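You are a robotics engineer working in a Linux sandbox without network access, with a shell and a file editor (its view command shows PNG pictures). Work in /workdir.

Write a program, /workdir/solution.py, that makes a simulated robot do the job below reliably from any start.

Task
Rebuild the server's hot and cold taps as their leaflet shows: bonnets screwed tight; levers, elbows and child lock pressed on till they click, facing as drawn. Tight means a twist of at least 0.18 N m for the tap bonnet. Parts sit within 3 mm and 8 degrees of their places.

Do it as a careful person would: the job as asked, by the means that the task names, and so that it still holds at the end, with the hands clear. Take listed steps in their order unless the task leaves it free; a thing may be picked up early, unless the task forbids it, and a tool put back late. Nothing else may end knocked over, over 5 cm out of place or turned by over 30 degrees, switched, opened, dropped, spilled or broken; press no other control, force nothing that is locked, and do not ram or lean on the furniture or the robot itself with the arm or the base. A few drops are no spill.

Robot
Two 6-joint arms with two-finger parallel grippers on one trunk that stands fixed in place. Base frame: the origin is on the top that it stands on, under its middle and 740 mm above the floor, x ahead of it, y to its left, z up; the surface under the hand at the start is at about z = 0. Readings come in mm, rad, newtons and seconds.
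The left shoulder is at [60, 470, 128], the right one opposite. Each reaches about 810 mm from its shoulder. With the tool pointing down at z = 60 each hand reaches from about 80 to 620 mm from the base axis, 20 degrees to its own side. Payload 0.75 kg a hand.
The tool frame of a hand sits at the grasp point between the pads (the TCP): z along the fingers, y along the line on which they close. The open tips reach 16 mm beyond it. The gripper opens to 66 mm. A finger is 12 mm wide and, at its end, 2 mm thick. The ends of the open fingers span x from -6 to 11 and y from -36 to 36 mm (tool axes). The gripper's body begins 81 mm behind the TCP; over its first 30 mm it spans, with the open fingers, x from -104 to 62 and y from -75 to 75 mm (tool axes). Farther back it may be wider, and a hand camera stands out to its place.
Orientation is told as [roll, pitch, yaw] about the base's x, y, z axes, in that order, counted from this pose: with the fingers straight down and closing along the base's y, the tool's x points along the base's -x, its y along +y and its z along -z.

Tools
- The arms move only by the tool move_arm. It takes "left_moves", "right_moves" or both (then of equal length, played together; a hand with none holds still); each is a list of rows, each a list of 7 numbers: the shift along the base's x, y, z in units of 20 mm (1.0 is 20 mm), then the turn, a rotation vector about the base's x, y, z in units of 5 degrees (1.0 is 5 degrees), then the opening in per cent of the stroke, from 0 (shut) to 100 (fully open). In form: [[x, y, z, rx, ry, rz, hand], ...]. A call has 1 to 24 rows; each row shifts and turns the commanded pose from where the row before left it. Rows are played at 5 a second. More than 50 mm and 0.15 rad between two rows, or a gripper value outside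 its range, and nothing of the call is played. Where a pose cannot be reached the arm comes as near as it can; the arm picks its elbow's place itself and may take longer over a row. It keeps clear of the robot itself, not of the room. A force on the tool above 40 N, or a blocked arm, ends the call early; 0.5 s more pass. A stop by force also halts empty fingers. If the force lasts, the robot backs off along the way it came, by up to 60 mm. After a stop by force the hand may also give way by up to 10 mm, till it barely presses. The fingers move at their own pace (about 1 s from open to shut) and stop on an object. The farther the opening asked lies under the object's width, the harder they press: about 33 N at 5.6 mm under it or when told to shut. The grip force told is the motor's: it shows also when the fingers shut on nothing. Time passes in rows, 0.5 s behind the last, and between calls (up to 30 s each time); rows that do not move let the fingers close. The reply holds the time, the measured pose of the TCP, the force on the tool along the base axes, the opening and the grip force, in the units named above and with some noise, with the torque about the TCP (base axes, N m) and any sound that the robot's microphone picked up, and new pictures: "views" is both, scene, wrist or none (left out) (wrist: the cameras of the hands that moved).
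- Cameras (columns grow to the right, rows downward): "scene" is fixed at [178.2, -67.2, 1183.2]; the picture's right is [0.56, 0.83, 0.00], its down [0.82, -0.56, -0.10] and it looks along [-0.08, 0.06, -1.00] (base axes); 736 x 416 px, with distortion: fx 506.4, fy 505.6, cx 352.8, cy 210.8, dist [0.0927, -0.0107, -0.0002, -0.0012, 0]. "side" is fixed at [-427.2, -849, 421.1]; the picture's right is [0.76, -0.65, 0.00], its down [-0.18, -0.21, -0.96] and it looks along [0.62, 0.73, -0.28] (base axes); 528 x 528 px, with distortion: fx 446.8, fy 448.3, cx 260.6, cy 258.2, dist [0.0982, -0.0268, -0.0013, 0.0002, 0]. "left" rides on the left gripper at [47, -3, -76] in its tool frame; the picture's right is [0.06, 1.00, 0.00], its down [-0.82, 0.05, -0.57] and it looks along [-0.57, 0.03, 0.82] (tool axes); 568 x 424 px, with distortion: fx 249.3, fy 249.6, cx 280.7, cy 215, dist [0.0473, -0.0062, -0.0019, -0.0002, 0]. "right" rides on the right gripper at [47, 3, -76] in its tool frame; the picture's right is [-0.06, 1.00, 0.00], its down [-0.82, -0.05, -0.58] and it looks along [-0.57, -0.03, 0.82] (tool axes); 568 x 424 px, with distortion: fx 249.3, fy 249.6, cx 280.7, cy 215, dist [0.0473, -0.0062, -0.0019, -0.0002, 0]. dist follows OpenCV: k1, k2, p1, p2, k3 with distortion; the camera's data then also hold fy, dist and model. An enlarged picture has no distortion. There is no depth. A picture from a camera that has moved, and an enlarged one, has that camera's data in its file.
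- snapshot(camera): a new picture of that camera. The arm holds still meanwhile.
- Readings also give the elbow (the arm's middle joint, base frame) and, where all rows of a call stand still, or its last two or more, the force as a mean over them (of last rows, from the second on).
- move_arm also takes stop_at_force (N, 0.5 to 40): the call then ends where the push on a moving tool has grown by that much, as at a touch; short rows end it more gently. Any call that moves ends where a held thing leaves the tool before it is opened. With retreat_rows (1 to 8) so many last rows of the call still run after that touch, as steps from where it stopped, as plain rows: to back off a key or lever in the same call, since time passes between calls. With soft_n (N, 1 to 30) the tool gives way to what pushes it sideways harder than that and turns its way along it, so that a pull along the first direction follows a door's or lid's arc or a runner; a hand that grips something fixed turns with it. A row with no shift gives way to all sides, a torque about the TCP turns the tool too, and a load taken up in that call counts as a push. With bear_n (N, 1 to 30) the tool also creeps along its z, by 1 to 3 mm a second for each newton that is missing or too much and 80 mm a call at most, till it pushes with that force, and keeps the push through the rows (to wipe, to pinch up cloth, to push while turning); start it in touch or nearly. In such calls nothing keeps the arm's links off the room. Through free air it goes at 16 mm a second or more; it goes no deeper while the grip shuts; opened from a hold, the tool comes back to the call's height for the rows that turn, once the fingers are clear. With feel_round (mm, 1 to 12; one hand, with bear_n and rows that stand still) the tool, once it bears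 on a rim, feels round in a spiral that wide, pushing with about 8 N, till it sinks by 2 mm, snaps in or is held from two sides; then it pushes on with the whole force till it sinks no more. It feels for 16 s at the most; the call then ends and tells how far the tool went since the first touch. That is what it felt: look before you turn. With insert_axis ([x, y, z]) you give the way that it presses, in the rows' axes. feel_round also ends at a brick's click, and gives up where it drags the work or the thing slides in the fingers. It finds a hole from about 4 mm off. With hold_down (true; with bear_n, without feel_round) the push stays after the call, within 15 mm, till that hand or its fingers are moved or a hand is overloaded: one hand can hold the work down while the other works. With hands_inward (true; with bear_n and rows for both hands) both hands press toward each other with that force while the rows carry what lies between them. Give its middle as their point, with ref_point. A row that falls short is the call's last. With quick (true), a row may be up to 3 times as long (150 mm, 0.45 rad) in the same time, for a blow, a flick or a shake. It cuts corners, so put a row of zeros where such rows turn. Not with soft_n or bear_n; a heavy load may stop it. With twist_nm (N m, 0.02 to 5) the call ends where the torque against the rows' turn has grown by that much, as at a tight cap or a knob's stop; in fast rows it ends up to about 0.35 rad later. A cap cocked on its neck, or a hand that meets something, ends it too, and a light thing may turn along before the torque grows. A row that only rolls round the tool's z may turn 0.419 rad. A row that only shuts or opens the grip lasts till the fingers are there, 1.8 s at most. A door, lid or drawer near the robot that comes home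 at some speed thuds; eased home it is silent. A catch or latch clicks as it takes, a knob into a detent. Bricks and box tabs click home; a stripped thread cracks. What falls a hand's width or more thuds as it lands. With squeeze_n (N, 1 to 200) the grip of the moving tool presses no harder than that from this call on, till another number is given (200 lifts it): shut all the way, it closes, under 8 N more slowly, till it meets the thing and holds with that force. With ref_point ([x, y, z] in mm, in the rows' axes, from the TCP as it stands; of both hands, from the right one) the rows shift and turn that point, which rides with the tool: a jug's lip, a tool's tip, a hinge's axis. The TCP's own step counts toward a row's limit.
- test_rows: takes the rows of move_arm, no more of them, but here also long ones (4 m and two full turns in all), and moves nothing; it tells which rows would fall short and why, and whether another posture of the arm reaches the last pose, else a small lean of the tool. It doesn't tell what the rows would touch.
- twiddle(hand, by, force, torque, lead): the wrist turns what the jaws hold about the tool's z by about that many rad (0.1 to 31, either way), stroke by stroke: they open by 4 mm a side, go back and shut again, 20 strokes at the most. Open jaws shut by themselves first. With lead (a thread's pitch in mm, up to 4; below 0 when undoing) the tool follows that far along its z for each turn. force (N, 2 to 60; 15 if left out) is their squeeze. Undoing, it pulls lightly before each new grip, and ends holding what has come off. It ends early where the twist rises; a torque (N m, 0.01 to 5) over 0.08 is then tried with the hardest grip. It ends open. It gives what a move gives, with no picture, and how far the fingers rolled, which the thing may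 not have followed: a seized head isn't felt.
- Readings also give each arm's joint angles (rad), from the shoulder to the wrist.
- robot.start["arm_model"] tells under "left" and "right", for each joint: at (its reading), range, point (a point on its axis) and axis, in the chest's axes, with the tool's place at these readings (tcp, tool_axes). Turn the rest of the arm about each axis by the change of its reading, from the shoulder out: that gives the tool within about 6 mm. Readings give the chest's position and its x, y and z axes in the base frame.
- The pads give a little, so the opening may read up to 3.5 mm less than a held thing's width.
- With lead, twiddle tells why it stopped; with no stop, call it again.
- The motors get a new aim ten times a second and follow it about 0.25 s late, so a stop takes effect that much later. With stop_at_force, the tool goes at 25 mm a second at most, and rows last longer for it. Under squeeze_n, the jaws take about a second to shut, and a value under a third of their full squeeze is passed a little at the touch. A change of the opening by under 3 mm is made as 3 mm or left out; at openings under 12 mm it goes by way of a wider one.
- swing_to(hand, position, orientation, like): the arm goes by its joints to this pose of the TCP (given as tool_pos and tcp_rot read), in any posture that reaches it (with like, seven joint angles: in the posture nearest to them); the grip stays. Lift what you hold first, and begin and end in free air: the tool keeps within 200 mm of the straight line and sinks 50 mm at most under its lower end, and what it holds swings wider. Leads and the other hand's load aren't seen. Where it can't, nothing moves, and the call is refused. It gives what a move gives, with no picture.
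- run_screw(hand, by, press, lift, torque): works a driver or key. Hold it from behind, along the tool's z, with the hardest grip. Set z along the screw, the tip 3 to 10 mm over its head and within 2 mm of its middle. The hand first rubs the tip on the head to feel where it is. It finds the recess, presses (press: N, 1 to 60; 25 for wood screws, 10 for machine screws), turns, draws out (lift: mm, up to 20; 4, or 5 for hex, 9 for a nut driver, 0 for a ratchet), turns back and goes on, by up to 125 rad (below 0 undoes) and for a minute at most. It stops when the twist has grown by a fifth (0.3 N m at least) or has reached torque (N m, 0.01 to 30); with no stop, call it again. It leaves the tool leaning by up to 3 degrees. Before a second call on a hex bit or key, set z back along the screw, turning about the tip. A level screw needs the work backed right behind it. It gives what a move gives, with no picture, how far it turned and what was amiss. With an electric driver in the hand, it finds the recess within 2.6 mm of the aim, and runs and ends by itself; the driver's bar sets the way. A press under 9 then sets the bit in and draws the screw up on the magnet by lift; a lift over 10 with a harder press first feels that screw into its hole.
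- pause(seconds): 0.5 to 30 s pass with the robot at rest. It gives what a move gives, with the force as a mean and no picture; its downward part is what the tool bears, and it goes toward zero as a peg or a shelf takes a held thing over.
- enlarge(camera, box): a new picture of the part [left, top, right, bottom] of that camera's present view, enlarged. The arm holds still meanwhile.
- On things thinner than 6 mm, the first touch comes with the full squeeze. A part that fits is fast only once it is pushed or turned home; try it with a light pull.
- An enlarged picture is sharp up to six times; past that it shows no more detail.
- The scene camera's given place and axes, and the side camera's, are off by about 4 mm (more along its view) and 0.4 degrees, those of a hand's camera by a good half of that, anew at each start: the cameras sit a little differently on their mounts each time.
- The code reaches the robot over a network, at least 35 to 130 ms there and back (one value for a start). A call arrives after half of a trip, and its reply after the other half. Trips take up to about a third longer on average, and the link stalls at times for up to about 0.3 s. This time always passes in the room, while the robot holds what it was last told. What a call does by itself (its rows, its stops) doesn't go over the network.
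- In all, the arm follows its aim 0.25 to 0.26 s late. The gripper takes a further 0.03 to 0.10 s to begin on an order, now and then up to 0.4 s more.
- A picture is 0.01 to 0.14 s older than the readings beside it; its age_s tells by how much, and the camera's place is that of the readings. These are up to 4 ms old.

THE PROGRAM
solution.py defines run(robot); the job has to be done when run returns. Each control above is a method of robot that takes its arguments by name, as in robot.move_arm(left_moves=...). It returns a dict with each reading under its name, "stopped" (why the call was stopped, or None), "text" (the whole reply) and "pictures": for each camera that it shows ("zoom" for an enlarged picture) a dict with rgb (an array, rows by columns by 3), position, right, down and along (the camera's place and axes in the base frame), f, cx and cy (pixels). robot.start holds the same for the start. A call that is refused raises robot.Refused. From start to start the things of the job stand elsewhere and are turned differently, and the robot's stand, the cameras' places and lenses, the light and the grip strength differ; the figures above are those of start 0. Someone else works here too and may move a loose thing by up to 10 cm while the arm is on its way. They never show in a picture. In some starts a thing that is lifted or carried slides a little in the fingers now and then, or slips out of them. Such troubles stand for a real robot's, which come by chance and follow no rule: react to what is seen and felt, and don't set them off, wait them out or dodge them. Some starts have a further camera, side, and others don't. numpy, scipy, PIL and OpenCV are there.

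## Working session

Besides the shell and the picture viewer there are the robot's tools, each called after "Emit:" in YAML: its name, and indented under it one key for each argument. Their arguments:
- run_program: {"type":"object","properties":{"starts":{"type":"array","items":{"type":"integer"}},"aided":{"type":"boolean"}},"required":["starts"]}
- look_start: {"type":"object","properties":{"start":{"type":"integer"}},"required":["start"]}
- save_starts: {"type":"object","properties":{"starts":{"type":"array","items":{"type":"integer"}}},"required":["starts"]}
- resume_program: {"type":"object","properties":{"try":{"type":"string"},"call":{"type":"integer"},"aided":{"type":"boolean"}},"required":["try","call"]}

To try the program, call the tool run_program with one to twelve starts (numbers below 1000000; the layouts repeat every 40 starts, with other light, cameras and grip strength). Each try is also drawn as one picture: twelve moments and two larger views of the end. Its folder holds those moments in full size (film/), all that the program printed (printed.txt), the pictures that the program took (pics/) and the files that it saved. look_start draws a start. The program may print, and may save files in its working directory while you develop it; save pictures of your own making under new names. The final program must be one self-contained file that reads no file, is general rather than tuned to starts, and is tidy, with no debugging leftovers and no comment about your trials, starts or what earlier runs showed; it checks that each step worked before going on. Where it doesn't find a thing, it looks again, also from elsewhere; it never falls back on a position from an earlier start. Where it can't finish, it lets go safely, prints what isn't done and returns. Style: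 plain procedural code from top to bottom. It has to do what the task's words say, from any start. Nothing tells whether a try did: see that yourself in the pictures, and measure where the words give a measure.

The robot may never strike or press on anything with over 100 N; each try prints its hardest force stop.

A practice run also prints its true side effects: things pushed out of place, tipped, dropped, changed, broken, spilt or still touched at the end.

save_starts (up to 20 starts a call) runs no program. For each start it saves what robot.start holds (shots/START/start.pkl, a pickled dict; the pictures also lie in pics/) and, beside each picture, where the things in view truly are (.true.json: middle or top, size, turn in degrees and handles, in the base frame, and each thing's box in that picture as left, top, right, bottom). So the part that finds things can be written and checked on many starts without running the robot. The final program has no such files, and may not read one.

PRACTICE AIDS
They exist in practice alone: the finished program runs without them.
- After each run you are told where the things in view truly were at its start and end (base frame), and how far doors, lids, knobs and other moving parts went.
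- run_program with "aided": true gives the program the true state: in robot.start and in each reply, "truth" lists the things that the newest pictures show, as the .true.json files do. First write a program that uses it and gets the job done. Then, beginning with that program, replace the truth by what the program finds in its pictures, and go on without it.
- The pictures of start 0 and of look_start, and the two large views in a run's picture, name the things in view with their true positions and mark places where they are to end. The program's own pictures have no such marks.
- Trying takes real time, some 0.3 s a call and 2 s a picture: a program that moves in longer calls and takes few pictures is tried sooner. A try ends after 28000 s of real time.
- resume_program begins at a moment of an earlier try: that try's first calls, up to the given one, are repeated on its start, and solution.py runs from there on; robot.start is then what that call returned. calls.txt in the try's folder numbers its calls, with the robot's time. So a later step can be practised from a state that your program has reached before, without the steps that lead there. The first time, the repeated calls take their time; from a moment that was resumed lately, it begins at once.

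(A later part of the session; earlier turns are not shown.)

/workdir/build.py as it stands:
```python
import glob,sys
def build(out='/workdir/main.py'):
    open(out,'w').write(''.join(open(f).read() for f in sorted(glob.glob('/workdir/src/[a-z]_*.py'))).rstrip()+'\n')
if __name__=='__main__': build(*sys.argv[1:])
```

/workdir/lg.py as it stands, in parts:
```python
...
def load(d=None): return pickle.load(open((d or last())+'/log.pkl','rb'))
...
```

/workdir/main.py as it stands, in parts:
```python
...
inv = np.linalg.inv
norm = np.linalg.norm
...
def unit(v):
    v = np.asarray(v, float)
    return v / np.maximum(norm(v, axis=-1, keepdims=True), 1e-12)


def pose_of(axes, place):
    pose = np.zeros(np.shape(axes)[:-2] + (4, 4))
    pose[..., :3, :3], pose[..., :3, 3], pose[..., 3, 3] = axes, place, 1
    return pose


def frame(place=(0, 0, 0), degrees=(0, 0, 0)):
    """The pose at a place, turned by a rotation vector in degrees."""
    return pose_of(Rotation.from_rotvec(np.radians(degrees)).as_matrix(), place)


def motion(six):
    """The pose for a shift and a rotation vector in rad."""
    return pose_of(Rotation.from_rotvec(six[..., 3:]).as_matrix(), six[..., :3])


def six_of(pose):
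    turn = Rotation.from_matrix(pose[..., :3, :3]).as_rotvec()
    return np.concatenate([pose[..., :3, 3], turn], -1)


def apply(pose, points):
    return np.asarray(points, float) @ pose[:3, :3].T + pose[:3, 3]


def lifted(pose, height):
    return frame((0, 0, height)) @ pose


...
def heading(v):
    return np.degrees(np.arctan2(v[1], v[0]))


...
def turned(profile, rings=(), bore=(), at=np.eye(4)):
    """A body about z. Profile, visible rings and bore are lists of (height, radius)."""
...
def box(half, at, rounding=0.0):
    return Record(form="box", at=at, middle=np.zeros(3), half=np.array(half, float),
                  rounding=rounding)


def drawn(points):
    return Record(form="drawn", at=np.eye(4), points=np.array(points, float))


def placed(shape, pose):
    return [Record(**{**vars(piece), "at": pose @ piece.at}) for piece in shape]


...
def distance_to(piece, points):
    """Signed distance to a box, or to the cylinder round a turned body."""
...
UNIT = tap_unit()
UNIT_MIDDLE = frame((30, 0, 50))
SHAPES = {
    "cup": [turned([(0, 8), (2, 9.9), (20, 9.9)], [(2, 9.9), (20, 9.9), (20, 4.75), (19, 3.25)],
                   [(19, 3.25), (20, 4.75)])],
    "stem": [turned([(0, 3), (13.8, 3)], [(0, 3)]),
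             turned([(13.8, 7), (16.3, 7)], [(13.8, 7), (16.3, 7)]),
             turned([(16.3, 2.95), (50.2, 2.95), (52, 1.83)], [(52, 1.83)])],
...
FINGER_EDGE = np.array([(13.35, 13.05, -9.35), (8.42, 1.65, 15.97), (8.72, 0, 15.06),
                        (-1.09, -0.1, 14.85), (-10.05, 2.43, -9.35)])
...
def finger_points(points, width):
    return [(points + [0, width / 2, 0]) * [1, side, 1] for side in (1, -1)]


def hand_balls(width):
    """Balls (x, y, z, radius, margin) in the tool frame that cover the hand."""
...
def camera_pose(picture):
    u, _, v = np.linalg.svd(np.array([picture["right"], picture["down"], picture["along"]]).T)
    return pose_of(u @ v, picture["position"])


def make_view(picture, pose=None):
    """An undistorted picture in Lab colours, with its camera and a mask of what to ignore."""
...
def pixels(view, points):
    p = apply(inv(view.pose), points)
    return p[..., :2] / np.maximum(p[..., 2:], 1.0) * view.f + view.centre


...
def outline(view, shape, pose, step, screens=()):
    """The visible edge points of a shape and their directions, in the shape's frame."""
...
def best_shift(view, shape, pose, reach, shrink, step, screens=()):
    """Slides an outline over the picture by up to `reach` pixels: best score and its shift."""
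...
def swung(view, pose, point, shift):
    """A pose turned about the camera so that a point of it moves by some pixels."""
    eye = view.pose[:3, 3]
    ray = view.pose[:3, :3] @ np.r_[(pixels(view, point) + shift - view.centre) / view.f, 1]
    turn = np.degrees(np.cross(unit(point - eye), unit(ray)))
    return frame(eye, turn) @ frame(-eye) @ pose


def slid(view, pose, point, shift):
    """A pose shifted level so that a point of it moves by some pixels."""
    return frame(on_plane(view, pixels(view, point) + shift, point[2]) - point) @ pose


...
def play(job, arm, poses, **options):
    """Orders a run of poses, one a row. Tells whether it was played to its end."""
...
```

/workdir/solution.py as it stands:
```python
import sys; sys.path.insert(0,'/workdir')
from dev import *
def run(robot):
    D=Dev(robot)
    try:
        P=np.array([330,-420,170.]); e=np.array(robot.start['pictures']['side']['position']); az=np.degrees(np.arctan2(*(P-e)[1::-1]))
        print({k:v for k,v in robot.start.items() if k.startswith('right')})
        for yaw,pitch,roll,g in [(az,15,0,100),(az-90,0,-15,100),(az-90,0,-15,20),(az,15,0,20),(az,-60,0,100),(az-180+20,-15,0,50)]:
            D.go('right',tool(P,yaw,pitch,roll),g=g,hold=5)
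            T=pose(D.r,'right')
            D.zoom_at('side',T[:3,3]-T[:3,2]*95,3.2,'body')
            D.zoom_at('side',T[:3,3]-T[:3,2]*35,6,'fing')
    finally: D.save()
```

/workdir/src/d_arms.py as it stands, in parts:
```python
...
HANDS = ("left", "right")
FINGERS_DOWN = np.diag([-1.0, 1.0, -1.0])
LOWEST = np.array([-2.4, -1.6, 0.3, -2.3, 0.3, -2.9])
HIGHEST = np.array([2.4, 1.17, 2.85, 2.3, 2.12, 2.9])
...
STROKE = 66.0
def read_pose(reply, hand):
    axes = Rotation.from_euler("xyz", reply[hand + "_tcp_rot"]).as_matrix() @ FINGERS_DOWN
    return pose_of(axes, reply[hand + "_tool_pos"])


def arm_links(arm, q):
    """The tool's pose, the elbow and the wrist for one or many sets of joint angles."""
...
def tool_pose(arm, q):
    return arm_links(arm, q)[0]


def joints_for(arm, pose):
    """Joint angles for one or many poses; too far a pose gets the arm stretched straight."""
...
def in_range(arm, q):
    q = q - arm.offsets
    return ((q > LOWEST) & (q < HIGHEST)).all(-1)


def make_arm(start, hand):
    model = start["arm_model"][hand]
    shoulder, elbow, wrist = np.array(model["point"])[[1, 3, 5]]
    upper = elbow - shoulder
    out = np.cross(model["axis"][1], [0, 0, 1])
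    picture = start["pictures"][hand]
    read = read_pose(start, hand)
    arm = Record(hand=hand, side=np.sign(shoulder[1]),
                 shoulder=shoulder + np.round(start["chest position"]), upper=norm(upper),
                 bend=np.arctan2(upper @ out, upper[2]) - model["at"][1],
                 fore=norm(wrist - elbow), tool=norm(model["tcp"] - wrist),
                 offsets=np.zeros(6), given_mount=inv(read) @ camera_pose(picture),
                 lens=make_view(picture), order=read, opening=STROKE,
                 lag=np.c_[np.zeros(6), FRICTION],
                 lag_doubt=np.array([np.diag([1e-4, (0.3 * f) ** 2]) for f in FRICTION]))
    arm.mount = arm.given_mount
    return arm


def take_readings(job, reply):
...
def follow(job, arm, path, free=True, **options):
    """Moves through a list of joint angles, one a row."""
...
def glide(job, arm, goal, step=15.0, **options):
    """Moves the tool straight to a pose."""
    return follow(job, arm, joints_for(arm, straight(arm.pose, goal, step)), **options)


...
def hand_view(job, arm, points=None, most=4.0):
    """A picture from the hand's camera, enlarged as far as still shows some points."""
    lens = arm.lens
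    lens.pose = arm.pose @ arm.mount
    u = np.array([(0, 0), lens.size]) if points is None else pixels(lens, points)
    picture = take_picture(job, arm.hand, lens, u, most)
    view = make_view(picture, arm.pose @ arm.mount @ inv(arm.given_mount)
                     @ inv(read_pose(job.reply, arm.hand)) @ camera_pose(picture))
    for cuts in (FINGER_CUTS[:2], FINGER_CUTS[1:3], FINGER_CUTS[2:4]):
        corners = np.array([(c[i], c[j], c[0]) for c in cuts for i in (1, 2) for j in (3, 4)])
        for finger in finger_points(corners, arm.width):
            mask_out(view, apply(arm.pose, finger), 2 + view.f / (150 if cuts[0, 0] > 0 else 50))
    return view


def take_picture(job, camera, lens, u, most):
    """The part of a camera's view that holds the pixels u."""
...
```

View /workdir/tmp/a.png

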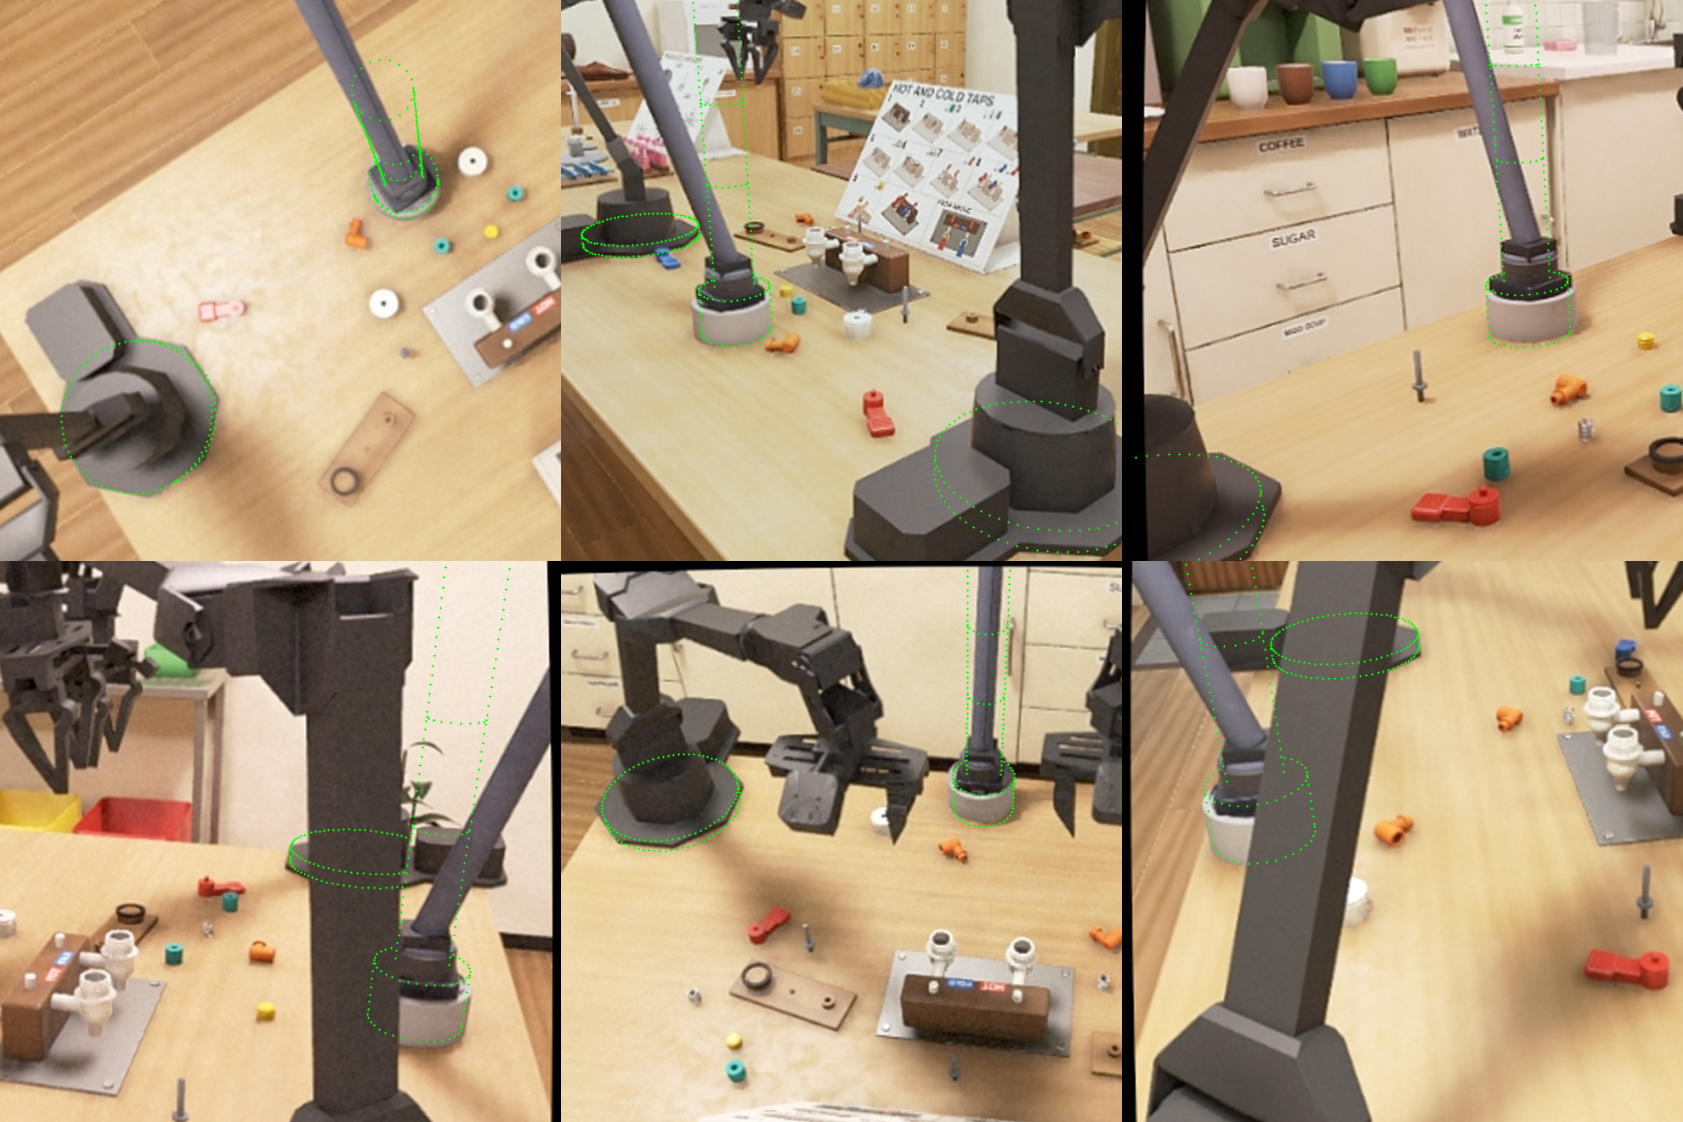

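```bash
cd /workdir/src && python - <<'E'
s=open('d_arms.py').read()
s=s.replace('''    view = make_view(picture, arm.pose @ arm.mount @ inv(arm.given_mount)
                     @ inv(read_pose(job.reply, arm.hand)) @ camera_pose(picture))
''','''    view = make_view(picture, lens.pose)
''')
s=s.replace('''    picture = take_picture(job, arm.hand, lens, u, most)
    view = make_view(picture, lens.pose)
''','''    view = make_view(take_picture(job, arm.hand, lens, u, most), lens.pose)
''')
s=s.replace('''lens=make_view(picture), order=read, opening=STROKE,''','''lens=make_view(picture), order=read, order_known=True, opening=STROKE,''')
open('d_arms.py','w').write(s)
E
cat > e_room.py <<'E'

# ---------------------------------------------------------------------------- keeping clear

def robot_body(job):
    pieces = [turned([(0, 48), (62, 48)]), turned([(62, 38), (105, 38)]),
              turned([(0, 22), (700, 22)], at=frame((0, 0, 95), (0, -20, 0)))]
    for arm in job.arms:
        foot = frame(arm.shoulder * [1, 1, 0])
        pieces += placed([turned([(0, 103), (22, 103)]), turned([(22, 68), (165, 68)]),
                          box((60, 60, 28), frame((-125, 0, 28)))], foot)
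    return pieces


def obstacles(job, without=()):
    """Pieces that the arms keep clear of, each with its margin."""
    found = [(piece, 8.0) for piece in robot_body(job)]
    if job.unit is not None:
        found += [(piece, 0.5) for piece in placed(UNIT, job.unit) if piece.form != "drawn"]
    for thing in job.things:
        if not any(thing is other for other in without):
            found += [(piece, thing.doubt) for piece in placed(SHAPES[thing.kind], thing.pose)]
    return found


def clearance(job, arm, q, width, without=(), load=()):
    """The least room round hand, forearm and load, less the margins, for rows of joint angles."""
    poses, elbow, wrist = arm_links(arm, q)
    balls = np.vstack([hand_balls(width)] + list(load))
    centres = np.einsum("nij,mj->nmi", poses[:, :3, :3], balls[:, :3]) + poses[:, None, :3, 3]
    share = np.linspace(0.15, 1, 6)[:, None]
    centres = np.concatenate([centres, wrist[:, None] + (elbow - wrist)[:, None] * share], 1)
    radii = np.r_[balls[:, 3] + balls[:, 4], np.full(6, 48.0)]
    room = np.minimum((centres[..., 2] - radii).min(1) - 0.5, 30.0)
    for piece, margin in obstacles(job, without):
        near = norm(centres - apply(piece.at, piece.middle), axis=-1) < norm(piece.half) + radii + 40
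        rows, columns = np.nonzero(near)
        gaps = distance_to(piece, centres[rows, columns]) - radii[columns] - margin
        np.minimum.at(room, rows, gaps)
    return room


def load_balls(shape, held):
    """Balls in the tool frame that cover a held part."""
    return [[*apply(held @ piece.at, piece.middle), norm(piece.half), 2] for piece in shape]


def joint_line(arm, a, b, step=40.0, angle=0.125):
    """Rows that lead from one set of joint angles to another."""
    poses = tool_pose(arm, np.linspace(a, b, 9))
    length = norm(np.diff(poses[:, :3, 3], axis=0), axis=1).max() * 8
    turn = norm(six_of(inv(poses[:-1]) @ poses[1:])[:, 3:], axis=1).max() * 8
    return np.linspace(a, b, int(max(length / step, turn / angle)) + 2)[1:]


def raised(arm, q, height):
    """A posture with the tool over its present place, or drawn back, at least at some height."""
    pose = tool_pose(arm, q)
    if pose[2, 3] >= height:
        return q
    inward = unit((arm.shoulder - pose[:3, 3]) * [1, 1, 0])
    for back in np.arange(0, 200, 5.0):
        higher = joints_for(arm, frame(inward * back + [0, 0, height - pose[2, 3]]) @ pose)
        if higher[2] > min(q[2] - 0.05, 0.5):
            break
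    return np.clip(higher, LOWEST + arm.offsets, HIGHEST + arm.offsets)


def drawn_in(arm, swing):
    """The posture in which an arm waits, high and near its shoulder."""
    return np.array([swing, -0.42, 1.8, 0, 1.76, 0])


def travel(job, arm, goal, width=None, load=(), without=()):
    """Goes to some joint angles over whatever stands in the way, and arrives moving down."""
    width = arm.opening if width is None else width
    ends = clearance(job, arm, np.array([arm.q, goal]), width, without, load)
    lowest = max(arm.pose[2, 3], tool_pose(arm, goal)[2, 3]) + 15
    best = None
    for height, inward in [(lowest, 0), (110, 0), (150, 0), (190, 0), (250, 0), (330, 0),
                           (190, 1), (330, 1)]:
        corners = [raised(arm, q, max(height, lowest)) for q in (arm.q, goal)]
        if inward:
            corners[1:1] = [drawn_in(arm, arm.q[0]), drawn_in(arm, goal[0])]
        corners = [arm.q] + corners + [goal]
        legs = [joint_line(arm, a, b, 12.0) for a, b in zip(corners, corners[1:])]
        rooms = [clearance(job, arm, leg, width, without, load).min() for leg in legs]
        spare = min(rooms[0] - min(ends[0] - 2, 0), rooms[-1] - min(ends[1] - 2, 0),
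                    min(rooms[1:-1]) - 14)
        if best is None or spare > best[0]:
            best = spare, corners
        if spare >= 0:
            break
    corners = best[1]
    path = [joint_line(arm, a, b) for a, b in zip(corners[:-2], corners[1:-1])
            if np.abs(a - b).max() > 1e-3]
    arm.opening = width
    return follow(job, arm, np.vstack(path + [joint_line(arm, corners[-2], goal, 20.0)]))


def park(job, arm):
    goal = drawn_in(arm, 0.3 * arm.side)
    if np.abs(arm.q - goal).max() > 0.1:
        travel(job, arm, goal)


def take_turn(job, arm):
    """Only one arm works at a time."""
    for other in job.arms:
        if other is not arm:
            park(job, other)

E
cat > f_calibration.py <<'E'

# ------------------------------------------------------------------------------- calibration

def measure_mount(arm, view):
    """Sets the camera's place on the hand by where it sees the finger tips."""
    view.pose, view.mask = arm.given_mount, np.zeros_like(view.mask)
    shape = [drawn(points) for points in finger_points(FINGER_EDGE, arm.width)]
    tips = frame((0, 0, 16))
    _, shift = best_shift(view, shape, np.eye(4), view.f / 10, view.f / 249, 1.0)
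    found = fit(view, shape, np.eye(4), tips, (5, 5, 5, 0.2, 0.2, 0.2),
                swung(view, np.eye(4), tips[:3, 3], shift), step=0.7)
    if found.quality > 0.6:
        arm.mount = inv(found.pose) @ arm.given_mount
    return found.quality > 0.6


def unit_corners(job):
    return apply(job.unit, [(x, y, z) for x in (-40, 96) for y in (-120, 120) for z in (0, 80)])


def pointing(arm, target, lean, roll, in_tool):
    """The tool leaning away from the shoulder, with a target at some place in its frame."""
    outward = heading(target - arm.shoulder)
    pose = frame(target, (0, 0, outward)) @ frame(degrees=(0, -lean, 0))
    return pose @ frame(degrees=(0, 0, roll)) @ pose_of(FINGERS_DOWN, 0) @ frame(-np.array(in_tool))


def sight_unit(job, arm, first):
    """Where the hand's camera sees the tap unit, with the weights of that measurement."""
    view = hand_view(job, arm, None if first else unit_corners(job))
    about = job.unit @ UNIT_MIDDLE
    trials = []
    for roll in (-6, -3, 0, 3, 6) if first else (0,):
        pose = about @ frame(degrees=(0, 0, roll)) @ inv(UNIT_MIDDLE)
        score, shift = best_shift(view, UNIT, pose, 70 if first else 30, 2, 3.0)
        trials.append((score, swung(view, pose, about[:3, 3], shift)))
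    start = max(trials, key=lambda trial: trial[0])[1]
    found = fit(view, UNIT, start, start @ UNIT_MIDDLE, (20, 20, 20, 5, 5, 5), step=1.5)
    if found.quality < 0.5 or found.count < 200:
        return None
    floor = np.diag(np.r_[[0.4] * 3, np.radians([0.1] * 3)] ** 2)
    return Record(arm=arm, reading=arm.q - arm.offsets,
                  seen=inv(arm.pose) @ found.pose @ UNIT_MIDDLE,
                  weights=inv(np.linalg.cholesky(4 * found.covariance + floor)))


def adjust(job, sightings, rough):
    """Finds the joint offsets and the unit's pose that explain all sightings best."""
    def unpack(x):
        return x[:12].reshape(2, 6), rough @ motion(np.r_[x[12:14], 0, 0, 0, x[14]])

    def misfit(x):
        offsets, pose = unpack(x)
        errors = [x / np.r_[np.radians([1.2, 1.2, 1.2, 3, 3, 3] * 2), 8, 8, 0.01]]
        for s in sightings:
            tool = tool_pose(s.arm, s.reading + offsets[HANDS.index(s.arm.hand)])
            errors.append(s.weights @ six_of(inv(pose @ UNIT_MIDDLE) @ tool @ s.seen))
        return np.concatenate(errors)

    solved = least_squares(misfit, np.zeros(15), loss="soft_l1", f_scale=2.0, x_scale="jac")
    offsets, job.unit = unpack(solved.x)
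    for arm, found in zip(job.arms, offsets):
        arm.offsets = found
    take_readings(job, job.reply)
    return solved.fun[15:].reshape(-1, 6)


def calibrate(job):
    """Each arm looks at the tap unit from several sides."""
    rough, sightings = job.unit, []
    for arm in job.arms:
        take_turn(job, arm)
        count = 0
        for lean, roll, distance in [(20, 0, 135), (5, 40, 120), (35, 0, 110), (5, -40, 120),
                                     (25, 25, 160), (25, -25, 160), (10, 0, 180)]:
            middle = (job.unit @ UNIT_MIDDLE)[:3, 3]
            q = joints_for(arm, np.array([pointing(arm, middle, lean + more, roll, (15, 0, distance))
                                          for more in range(0, 40, 5)]))
            q = q[in_range(arm, q) & (q[:, 2] > 0.55) & (clearance(job, arm, q, STROKE) > 20)]
            if count == 4 or not len(q) or not travel(job, arm, q[0], STROKE):
                continue
            sighting = sight_unit(job, arm, count == 0)
            if sighting:
                sightings.append(sighting)
                adjust(job, sightings, rough)
                count += 1
        if count < 2:
            return False
    return True

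E
cd .. && cat > harness.py <<'E'
"""dev only: logging proxy + monkeypatches"""
import sys,os,pickle,time,traceback,json
os.environ.setdefault('OMP_NUM_THREADS','1'); os.environ.setdefault('OPENBLAS_NUM_THREADS','1')
import numpy as np, cv2
cv2.setNumThreads(1)
np.set_printoptions(precision=2,suppress=True,linewidth=220)
OUT=None; STATE=dict(n=0,k=0,t=0,truth=None,dir='.')
def P(*a):
    print('%6.1f #%d'%(STATE['t'],STATE['n']),*a,file=OUT,flush=True)
def extra(r): return [l for l in r['text'].split('\n') if l and not l.startswith(('left_','right_','chest','time','left joints','right joints'))]
def strip(r):
    e=dict(r); e['pictures']={c:{k:v for k,v in p.items() if k!='rgb'} for c,p in r.get('pictures',{}).items()}; return e
class Proxy:
    def __init__(s,robot):
        global OUT
        s._r=robot; s.start=robot.start; s.Refused=robot.Refused; OUT=open('out.txt','w'); s._f=open('calls.pkl','wb')
        STATE['truth']=robot.start.get('truth'); pickle.dump(('start',{},robot.start),s._f)
    def __getattr__(s,name):
        def call(**kw):
            STATE['n']+=1
            try: r=getattr(s._r,name)(**kw)
            except s.Refused as e:
                P('REFUSED',name,e); pickle.dump((name,kw,str(e)),s._f); s._f.flush(); STATE['n']-=0; raise
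            e=strip(r)
            for c,p in r.get('pictures',{}).items(): e['pictures'][c]['png']=cv2.imencode('.png',p['rgb'],[cv2.IMWRITE_PNG_COMPRESSION,1])[1].tobytes()
            pickle.dump((name,kw,e),s._f); s._f.flush()
            STATE['t']=r.get('time',STATE['t'])
            if r.get('truth'): STATE['truth']=r['truth']
            if name not in('enlarge','snapshot'):
                x=extra(r)
                if x or r.get('stopped'): P('  <%s>'%name,{k:v for k,v in kw.items() if 'moves' not in k and k not in('like','position','orientation')},r.get('stopped') or '',' | '.join(x))
            return r
        return call
def read_calls(d):
    f=open(d+'/calls.pkl','rb')
    while True:
        try: yield pickle.load(f)
        except EOFError: return
def unpng(r):
    for p in r.get('pictures',{}).values():
        if 'png' in p: p['rgb']=cv2.imdecode(np.frombuffer(p['png'],np.uint8),1)
    return r
class Diverged(BaseException): pass
class Replay:
    class Refused(Exception): pass
    def __init__(s,d,out=sys.stdout):
        global OUT
        OUT=out; s._it=read_calls(d); s.start=next(s._it)[2]; STATE['truth']=s.start.get('truth')
    def __getattr__(s,name):
        def call(**kw):
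            STATE['n']+=1
            try: n,k,r=next(s._it)
            except StopIteration: raise Diverged('end')
            if n!=name: raise Diverged(f"call {STATE['n']}: {name} vs logged {n}")
            if isinstance(r,str): raise s.Refused(r)
            STATE['t']=r.get('time',STATE['t'])
            if r.get('truth'): STATE['truth']=r['truth']
            return unpng(r)
        return call
def draw(M,view,shape,pose,screens=(),col=(0,255,0),im=None,step=1.5):
    if im is None:
        im=np.ascontiguousarray(view.rgb[:,:,::-1]); m=cv2.morphologyEx(view.mask,cv2.MORPH_GRADIENT,np.ones((2,2),np.uint8)); im[m>0]=(255,120,0)
    pts,_=M.outline(view,shape,pose,step,screens)
    for x,y in M.pixels(view,M.apply(pose,pts)): cv2.circle(im,(int(x*8),int(y*8)),6,col,-1,cv2.LINE_AA,3)
    return im
def instrument(M,save=True):
    fit=M.fit; os.makedirs(STATE['dir']+'/fits',exist_ok=True)
    def fit2(view,shape,pose,about,spread,*a,**k):
        f=fit(view,shape,pose,about,spread,*a,**k)
        name=next((n for n,s in M.SHAPES.items() if s is shape),'unit' if shape is M.UNIT else 'other')
        if STATE.get('quiet'): return f
        d=M.six_of(np.linalg.inv(about)@f.pose@np.linalg.inv(pose)@about); STATE['k']+=1
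        P('  fit%d'%STATE['k'],name,'q%.2f'%f.quality,'n',f.count,'d',d[:3].round(1),np.degrees(d[3:]).round(1),'at',f.pose[:3,3].round(1))
        if save: cv2.imwrite(STATE['dir']+'/fits/%03d.jpg'%STATE['k'],draw(M,view,shape,f.pose,k.get('screens',())),[cv2.IMWRITE_JPEG_QUALITY,88])
        return f
    M.fit=fit2
def truth(name,near=None):
    t=[t for t in STATE['truth'] or [] if name in t['name']]
    if near is not None: t.sort(key=lambda t:np.linalg.norm(np.array(t['centre'])-near))
    return t
E
cat > exp1.py <<'E'
import sys; sys.path.insert(0,'/workdir')
import harness as H, main as M, numpy as np, pickle
from harness import P
from main import Record,frame
def setup(robot):
    st=robot.start
    job=Record(robot=robot,arms=[M.make_arm(st,h) for h in M.HANDS],things=[],unit=None)
    M.take_readings(job,st)
    for arm in job.arms: M.measure_mount(arm,M.make_view(st['pictures'][arm.hand]))
    v=M.make_view(st['pictures']['scene']); T=frame((260,10,0))
    sc,sh=M.best_shift(v,M.UNIT,T,75,1,4); T=M.slid(v,T,(T@M.UNIT_MIDDLE)[:3,3],sh)
    job.unit=M.fit(v,M.UNIT,T,T@M.UNIT_MIDDLE,(15,15,.1,.01,.01,5),widths=(2,1.5,1,1),step=2.5).pose
    adj=M.adjust
    def adj2(*a):
        r=adj(*a); P('adjust',np.degrees([a.offsets for a in job.arms]).round(2).tolist(),job.unit[:3,3],M.heading(job.unit[:3,0]).round(2),'res',np.abs(r).max(1)); return r
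    M.adjust=adj2
    return job
def run(robot):
    robot=H.Proxy(robot); H.instrument(M); job=setup(robot)
    for arm in job.arms: M.park(job,arm)
    P(M.calibrate(job))
    arm=job.arms[1]
    for i,(x,y,z,yaw) in enumerate([(300,-300,100,0),(300,-250,90,0),(200,-300,90,40),(100,-200,90,80)]):
        T=frame((x,y,z),(0,0,yaw))@M.pose_of(M.FINGERS_DOWN,0); M.travel(job,arm,M.joints_for(arm,T))
        for k in range(4):
            e=M.six_of(M.inv(T)@arm.pose); P('err',e[:3],np.degrees(e[3:]),(arm.lag*1000).T.round(1).tolist())
            if k==1: T=M.lifted(T,-15)
            M.glide(job,arm,T,8)
    r=robot.test_rows(right_moves=[[-4,8,-3,0,0,0,100]]); P(r.keys(),r['text'])
    r=robot.test_rows(right_moves=[[0,0,1,0,0,0,100]]); P(r['text'])
E
python build.py; echo "import sys; sys.path.insert(0,'/workdir')
from exp1 import run" > solution.py
```

```text
(no output)
```

Emit:
run_program:
  starts: [0,26]

```text
start 0: the program ran to its end; ended at 69 s after 42 calls; force stops 0; side effects: none; picture: runs/009_start0/film.png
truly, at the start (base frame, mm): valve cup middle [96.0, 118.0, 10.0], turned -171.0 degrees; valve stem middle [361.0, 198.0, 26.0], turned 149.0 degrees; valve spring middle [339.0, 261.0, 8.0], turned 134.0 degrees; sealing ring middle [232.0, 350.0, 21.0], turned -78.0 degrees; valve cup middle [100.0, -5.0, 10.0], turned 144.0 degrees; valve stem middle [191.0, -127.0, 26.0], turned -122.0 degrees; valve spring middle [279.0, 195.0, 8.0], turned -139.0 degrees; sealing ring middle [286.0, -285.0, 21.0], turned -69.0 degrees; tap bonnet middle [28.0, 94.0, 12.0], turned 93.0 degrees; red tap lever middle [6.0, -300.0, 13.0], turned -27.0 degrees; inlet elbow middle [350.0, 362.0, 8.0], turned -113.0 degrees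; tap bonnet middle [121.0, -113.0, 12.0], turned -75.0 degrees; blue tap lever middle [45.0, 306.0, 10.0], turned -4.0 degrees; inlet elbow middle [22.0, -90.0, 8.0], turned 131.0 degrees; child lock button middle [121.0, 62.0, 7.0], turned 55.0 degrees; tap parts block middle [242.0, 303.0, 10.0], turned -78.0 degrees
truly, at the end (base frame, mm): valve cup middle [96.0, 118.0, 10.0], turned -171.0 degrees; valve stem middle [361.0, 198.0, 26.0], turned 149.0 degrees; valve spring middle [339.0, 261.0, 8.0], turned 134.0 degrees; sealing ring middle [232.0, 350.0, 21.0], turned -78.0 degrees; valve cup middle [100.0, -5.0, 10.0], turned 144.0 degrees; valve stem middle [191.0, -127.0, 26.0], turned -122.0 degrees; valve spring middle [279.0, 195.0, 8.0], turned -139.0 degrees; sealing ring middle [286.0, -285.0, 21.0], turned -69.0 degrees; tap bonnet middle [28.0, 94.0, 12.0], turned 93.0 degrees; red tap lever middle [6.0, -300.0, 13.0], turned -27.0 degrees; inlet elbow middle [350.0, 362.0, 8.0], turned -113.0 degrees; tap bonnet middle [121.0, -113.0, 12.0], turned -75.0 degrees; blue tap lever middle [45.0, 306.0, 10.0], turned -4.0 degrees; inlet elbow middle [22.0, -90.0, 8.0], turned 131.0 degrees; child lock button middle [121.0, 62.0, 7.0], turned 55.0 degrees; tap parts block middle [269.0, -240.0, 10.0], turned -69.0 degrees

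start 26: the program ran to its end; ended at 64 s after 42 calls; force stops 0; side effects: none; picture: runs/009_start26/film.png
truly, at the start (base frame, mm): valve cup middle [136.0, 140.0, 10.0], turned -111.0 degrees; valve stem middle [282.0, 366.0, 26.0], turned -32.0 degrees; valve spring middle [290.0, 86.0, 6.0], turned 85.0 degrees; sealing ring middle [473.0, 363.0, 21.0], turned -111.0 degrees; valve cup middle [205.0, 20.0, 10.0], turned 81.0 degrees; valve stem middle [312.0, 224.0, 26.0], turned 15.0 degrees; valve spring middle [300.0, -71.0, 8.0], turned 98.0 degrees; sealing ring middle [402.0, -237.0, 21.0], turned -99.0 degrees; tap bonnet middle [349.0, 281.0, 12.0], turned -38.0 degrees; red tap lever middle [272.0, -165.0, 13.0], turned 10.0 degrees; inlet elbow middle [444.0, 111.0, 10.0], turned -15.0 degrees; tap bonnet middle [76.0, -122.0, 12.0], turned 175.0 degrees; blue tap lever middle [231.0, 172.0, 10.0], turned 176.0 degrees; inlet elbow middle [470.0, -6.0, 8.0], turned 32.0 degrees; child lock button middle [459.0, -75.0, 7.0], turned -32.0 degrees; tap parts block middle [456.0, 318.0, 10.0], turned -111.0 degrees
truly, at the end (base frame, mm): valve cup middle [136.0, 140.0, 10.0], turned -111.0 degrees; valve stem middle [282.0, 366.0, 26.0], turned -32.0 degrees; valve spring middle [290.0, 86.0, 6.0], turned 85.0 degrees; sealing ring middle [473.0, 363.0, 21.0], turned -111.0 degrees; valve cup middle [205.0, 20.0, 10.0], turned 81.0 degrees; valve stem middle [312.0, 224.0, 26.0], turned 15.0 degrees; valve spring middle [300.0, -71.0, 8.0], turned 98.0 degrees; sealing ring middle [402.0, -237.0, 21.0], turned -99.0 degrees; tap bonnet middle [349.0, 281.0, 12.0], turned -38.0 degrees; red tap lever middle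 [272.0, -165.0, 13.0], turned 10.0 degrees; inlet elbow middle [444.0, 111.0, 10.0], turned -15.0 degrees; tap bonnet middle [76.0, -122.0, 12.0], turned 175.0 degrees; blue tap lever middle [231.0, 172.0, 10.0], turned 176.0 degrees; inlet elbow middle [470.0, -6.0, 8.0], turned 32.0 degrees; child lock button middle [459.0, -75.0, 7.0], turned -32.0 degrees; tap parts block middle [410.0, -190.0, 10.0], turned -99.0 degrees
```

```bash
cd /workdir && cut -c1-250 runs/009_start26/out.txt; grep -v fit runs/009_start0/out.txt | cut -c1-220 | sed -n '8,18p'
```

```text
   0.0 #0   fit1 other q0.99 n 186 d [ 1.3 -2.2  2.3] [ 0. -0. -0.] at [ 1.3 -2.2  2.3]
   0.0 #0   fit2 other q0.98 n 186 d [-0.2 -0.9 -0.8] [ 0.1 -0.  -0.2] at [-0.2 -0.9 -0.8]
   0.0 #0   fit3 unit q0.78 n 809 d [ 0.   1.6 -0. ] [0.  0.  0.1] at [342.   94.2  -0. ]
  10.3 #4   fit4 unit q0.79 n 1014 d [ 0.2 -0.3 -1.2] [ 2.1 -0.5  1.5] at [344.2  99.2  -1.6]
  10.3 #4 adjust [[0.49, -0.15, 0.34, -0.94, -1.39, -3.69], [0.0, 0.0, 0.0, -0.0, 0.0, 0.0]] [345.73  90.    -0.  ] -0.06 res [0.13]
  13.1 #6   fit5 unit q0.84 n 966 d [0.3 0.7 0.2] [ 0.4 -0.  -0. ] at [345.9  89.5   0.3]
  13.1 #6 adjust [[0.51, 0.14, -0.05, -0.92, -1.28, -3.7], [-0.0, 0.0, -0.0, 0.0, 0.0, 0.0]] [346.88  88.83  -0.  ] -0.07 res [0.39 0.39]
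  16.2 #8   fit6 unit q0.81 n 935 d [-0.3 -0.   0.9] [-0.1  0.1  0. ] at [347.4  89.5   0.8]
  16.2 #8 adjust [[0.14, 0.07, 0.07, -0.73, -1.28, -4.26], [-0.0, 0.0, 0.0, 0.0, -0.0, 0.0]] [344.73  87.86  -0.  ] 0.1 res [0.41 0.94 1.08]
  19.4 #10   fit7 unit q0.79 n 846 d [ 0.3 -0.1 -0.5] [ 0.3 -0.1 -0. ] at [345.1  88.   -0.5]
  19.4 #10 adjust [[0.19, 0.02, 0.12, -0.79, -1.27, -4.17], [-0.0, -0.0, 0.0, -0.0, 0.0, -0.0]] [344.78  88.16  -0.  ] 0.08 res [0.47 0.92 1.3  1.23]
  31.3 #14   fit8 unit q0.76 n 899 d [ 1.1 -0.9  0.2] [ 0.   0.2 -0.3] at [343.8  81.5  -2.1]
  31.3 #14 adjust [[0.57, -0.0, 0.14, -0.81, -1.27, -4.09], [-0.03, -0.12, 0.24, 0.35, -1.65, -0.78]] [347.2   90.15  -0.  ] 0.39 res [0.49 0.94 1.25 1.21 0.36]
  34.3 #16   fit9 unit q0.78 n 867 d [ 0.1  0.3 -0.1] [-0.1 -0.  -0.1] at [347.4  90.4  -0.1]
  34.3 #16 adjust [[0.61, -0.01, 0.15, -0.81, -1.28, -4.08], [-0.07, -0.08, 0.17, 0.42, -1.64, -0.88]] [347.45  90.38  -0.  ] 0.41 res [0.5  0.95 1.23 1.2  0.31 0.28]
  37.2 #18   fit10 unit q0.79 n 870 d [-0.2 -0.7  0.6] [ 0.1 -0.2 -0.1] at [346.9  89.1  -0. ]
  37.2 #18 adjust [[0.67, -0.07, 0.24, -0.84, -1.29, -3.91], [-0.04, 0.26, -0.45, 0.41, -1.34, -0.76]] [347.5  91.   -0. ] 0.31 res [0.55 1.03 1.3  1.15 0.42 0.55 0.68]
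  40.4 #20   fit11 unit q0.81 n 986 d [-0.  -0.6 -0. ] [-0.2 -0.1  0. ] at [347.2  91.6   0.2]
  40.4 #20 adjust [[0.65, -0.08, 0.25, -0.84, -1.29, -3.9], [-0.02, 0.29, -0.51, 0.34, -1.25, -0.65]] [347.36  90.94  -0.  ] 0.28 res [0.55 1.04 1.31 1.14 0.53 0.56 1.   0.84]
  40.4 #20 True
  45.0 #21 err [1.76 0.58 2.25] [0.53 0.51 0.58] [[-8.7, -3.2, 12.1, 11.8, -9.8, -14.9], [2.2, 16.1, 8.2, 2.5, 3.3, 2.5]]
  45.8 #22 err [ 0.74 -0.15  0.04] [-0.02 -0.2   0.19] [[-10.7, -1.2, 9.2, 13.5, -6.8, -20.6], [2.2, 14.4, 8.2, 2.5, 3.3, 2.5]]
  46.8 #23 err [ 0.25 -0.48  0.22] [-0.17  0.06 -0.19] [[-7.8, -0.5, 7.0, 10.0, -5.0, -12.8], [2.2, 14.7, 8.2, 2.5, 3.3, 2.5]]
  47.5 #24 err [-0.62 -0.35  0.54] [ 0.22 -0.1  -0.08] [[-8.1, -1.3, 7.3, 12.7, -4.5, -13.7], [2.0, 14.5, 7.9, 1.0, 3.7, 1.9]]
  49.7 #26 err [ 0.88 -0.26  0.23] [-0.13 -0.07 -0.2 ] [[-8.3, 0.9, 2.8, 13.4, -0.2, -12.5], [1.8, 14.9, 8.0, 1.8, 3.7, 2.8]]
  50.4 #27 err [ 0.48  0.04 -0.46] [-0.02  0.05 -0.03] [[-8.8, 1.5, 2.8, 12.8, -1.4, -12.2], [1.9, 14.9, 8.0, 1.9, 3.3, 2.8]]
  51.4 #28 err [-0.08 -0.76 -0.88] [0.1  0.11 0.33] [[-6.9, 2.2, 4.0, 12.7, -6.4, -15.8], [1.8, 15.0, 8.1, 1.9, 3.5, 2.8]]
  52.2 #29 err [-0.59 -0.26 -0.1 ] [-0.13 -0.07  0.22] [[-5.1, 2.5, 3.7, 12.7, -4.7, -16.5], [2.1, 15.0, 8.1, 1.9, 3.5, 2.9]]
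  55.2 #31 err [ 0.07  0.5  -1.73] [-0.44 -0.3  -0.3 ] [[-1.6, 9.8, 4.6, 4.6, -6.5, 1.1], [2.1, 15.0, 7.8, 1.9, 3.4, 2.8]]
  56.0 #32 err [0.11 0.17 0.85] [-0.07  0.22  0.21] [[-0.8, 7.7, 4.6, 2.7, -6.3, -0.5], [2.1, 15.0, 7.8, 1.9, 3.4, 2.6]]
  56.9 #33 err [-0.06 -0.2  -0.4 ] [-0.05 -0.07  0.12] [[0.7, 8.7, 4.7, 2.0, -6.8, -0.6], [2.1, 15.0, 7.8, 1.9, 3.4, 2.6]]
  57.7 #34 err [-0.19 -0.05  0.71] [-0.05 -0.07  0.12] [[1.5, 8.2, 4.7, 1.3, -3.6, -0.6], [2.1, 15.0, 7.8, 1.9, 3.4, 2.6]]
  60.6 #36 err [-0.79 -0.11 -0.77] [-0.35  0.32  0.29] [[0.1, 6.0, 12.5, 1.1, -13.5, -2.1], [2.1, 14.0, 7.8, 1.9, 3.1, 2.6]]
  61.6 #37 err [ 0.03 -0.62  0.31] [ 0.05 -0.02  0.11] [[1.6, 5.9, 11.9, 1.9, -12.3, -2.7], [2.1, 14.0, 7.8, 1.8, 3.1, 2.6]]
  62.6 #38 err [0.84 0.22 0.79] [-0.05  0.03 -0.33] [[1.3, 6.2, 8.7, 1.0, -9.8, 3.1], [2.1, 14.0, 7.8, 1.8, 3.1, 2.5]]
  63.3 #39 err [ 0.96 -0.23  1.38] [-0.05 -0.02 -0.16] [[2.3, 6.4, 5.4, 0.2, -5.7, 6.6], [2.0, 14.0, 8.4, 1.9, 3.8, 2.9]]
  64.1 #41   <test_rows> {}  right hand would fall short: row 1 (row 1: the arm would meet the robot's body; short by 40.0 mm and 0.0 rad; no clear posture reaches the last pose from here)
  64.1 #41 dict_keys(['stopped', 'text', 'right hand would fall short', 'pictures']) right hand would fall short: row 1 (row 1: the arm would meet the robot's body; short by 40.0 mm and 0.0 rad; no clear posture reaches the last pose from here)
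  64.1 #42   <test_rows> {}  every row is in reach
  64.1 #42 every row is in reach
  43.6 #20 adjust [[0.11, 0.09, 0.22, 1.68, -0.46, 0.21], [0.73, -0.21, -0.02, -0.6, -2.94, 3.11]] [196.9   42.35   0.01] 0.3 res [0.72 1.15 1.2  1.63 0.31 1.24 1.09 1.32]
  43.6 #20 True
  48.3 #21 err [ 0.3  -1.41  3.63] [0.52 0.79 0.29] [[2.0, 0.2, 11.2, 7.6, -7.5, 0.0], [2.2, 15.1, 8.1, 2.5, 3.3, 2.5]]
  49.2 #22 err [1.03 2.35 0.92] [ 0.09 -0.26 -0.21] [[-4.8, -0.5, 10.0, 10.2, -2.4, -8.7], [0.9, 15.7, 8.1, 1.0, 3.3, 2.5]]
  50.2 #23 err [ 2.32 -1.01  0.22] [0.24 0.25 0.17] [[-6.9, 1.0, 6.1, 11.1, -6.7, -14.2], [1.1, 16.5, 8.1, 1.1, 3.3, 2.5]]
  51.0 #24 err [0.75 0.83 1.12] [-0.17 -0.14 -0.22] [[-9.7, 1.2, 3.5, 10.1, 0.0, -13.0], [1.1, 16.5, 10.4, 1.1, 3.3, 2.5]]
  53.3 #26 err [-1.07 -2.19 -0.52] [ 0.21  0.11 -0.22] [[-4.4, 1.7, 4.3, 13.6, -1.9, -5.6], [1.3, 16.6, 10.7, 1.0, 6.5, 1.0]]
  54.1 #27 err [ 0.29 -0.34  2.06] [0.1  0.03 0.18] [[-4.9, 0.3, 1.7, 14.6, 2.6, -9.3], [1.3, 16.5, 10.6, 1.0, 6.4, 1.0]]
  55.1 #28 err [ 0.69 -0.06 -0.34] [0.14 0.04 0.27] [[-6.8, 0.8, 1.8, 16.1, -0.4, -16.1], [1.5, 16.5, 10.6, 1.0, 6.4, 1.6]]
  56.0 #29 err [ 0.49 -0.06  0.26] [0.14 0.04 0.27] [[-8.2, 0.6, 1.8, 17.4, -1.4, -21.7], [1.5, 16.5, 10.6, 1.0, 6.4, 1.7]]
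  59.1 #31 err [ 0.83  0.02 -0.97] [-0.54  0.03  0.03] [[-0.2, 6.9, 2.5, 4.5, -2.1, -2.9], [1.5, 16.1, 10.1, 1.0, 6.4, 1.7]]
```

```bash
cd /workdir && cat > exp2.py <<'E'
import sys; sys.path.insert(0,'/workdir')
import harness as H, main as M, numpy as np, pickle
from harness import P
from main import Record,frame
def run(robot):
    robot=H.Proxy(robot); st=robot.start
    job=Record(robot=robot,arms=[M.make_arm(st,h) for h in M.HANDS],things=[],unit=None); M.take_readings(job,st)
    M.park(job,job.arms[0]); arm=job.arms[1]
    for (x,y,z,yaw,lean) in [(300,-200,130,-10,0),(300,-50,150,60,0),(330,20,150,61,25)]:
        T=frame((x,y,z),(0,0,yaw))@frame(degrees=(0,-lean,0))@M.pose_of(M.FINGERS_DOWN,0); M.travel(job,arm,M.joints_for(arm,T))
        q0=M.joints_for(arm,arm.order); m0=arm.q.copy(); P('posture',q0,'lag',((q0-m0)*1000).round(1))
        d=np.zeros(6)
        for step in [0,0]+[np.array([1,1,1,0,1,0])]*10+[np.array([0,0,0,2,0,0])]*4+[np.array([0,0,0,0,0,2])]*4+[0]+[np.array([-1.5,0,0,0,0,0])]*6:
            d=d+step; M.play(job,arm,[M.tool_pose(arm,q0+d/1000)])
            P(d.round(1),((arm.q-m0)*1000).round(1),job.reply['right_joint angles'])
E
echo "import sys; sys.path.insert(0,'/workdir')
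from exp2 import run" > solution.py
```

```text
(no output)
```

Emit:
run_program:
  starts: [0]

```text
start 0: the program ran to its end; ended at 78 s after 85 calls; force stops 0; side effects: none; picture: runs/010_start0/film.png
truly, at the start (base frame, mm): valve cup middle [96.0, 118.0, 10.0], turned -171.0 degrees; valve stem middle [361.0, 198.0, 26.0], turned 149.0 degrees; valve spring middle [339.0, 261.0, 8.0], turned 134.0 degrees; sealing ring middle [232.0, 350.0, 21.0], turned -78.0 degrees; valve cup middle [100.0, -5.0, 10.0], turned 144.0 degrees; valve stem middle [191.0, -127.0, 26.0], turned -122.0 degrees; valve spring middle [279.0, 195.0, 8.0], turned -139.0 degrees; sealing ring middle [286.0, -285.0, 21.0], turned -69.0 degrees; tap bonnet middle [28.0, 94.0, 12.0], turned 93.0 degrees; red tap lever middle [6.0, -300.0, 13.0], turned -27.0 degrees; inlet elbow middle [350.0, 362.0, 8.0], turned -113.0 degrees; tap bonnet middle [121.0, -113.0, 12.0], turned -75.0 degrees; blue tap lever middle [45.0, 306.0, 10.0], turned -4.0 degrees; inlet elbow middle [22.0, -90.0, 8.0], turned 131.0 degrees; child lock button middle [121.0, 62.0, 7.0], turned 55.0 degrees; tap parts block middle [242.0, 303.0, 10.0], turned -78.0 degrees
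truly, at the end (base frame, mm): valve cup middle [96.0, 118.0, 10.0], turned -171.0 degrees; valve stem middle [361.0, 198.0, 26.0], turned 149.0 degrees; valve spring middle [339.0, 261.0, 8.0], turned 134.0 degrees; sealing ring middle [232.0, 350.0, 21.0], turned -78.0 degrees; valve cup middle [100.0, -5.0, 10.0], turned 144.0 degrees; valve stem middle [191.0, -127.0, 26.0], turned -122.0 degrees; valve spring middle [279.0, 195.0, 8.0], turned -139.0 degrees; sealing ring middle [286.0, -285.0, 21.0], turned -69.0 degrees; tap bonnet middle [28.0, 94.0, 12.0], turned 93.0 degrees; red tap lever middle [6.0, -300.0, 13.0], turned -27.0 degrees; inlet elbow middle [350.0, 362.0, 8.0], turned -113.0 degrees; tap bonnet middle [121.0, -113.0, 12.0], turned -75.0 degrees; blue tap lever middle [45.0, 306.0, 10.0], turned -4.0 degrees; inlet elbow middle [22.0, -90.0, 8.0], turned 131.0 degrees; child lock button middle [121.0, 62.0, 7.0], turned 55.0 degrees; tap leaflet middle [506.0, 142.0, 133.0], turned -92.0 degrees
```

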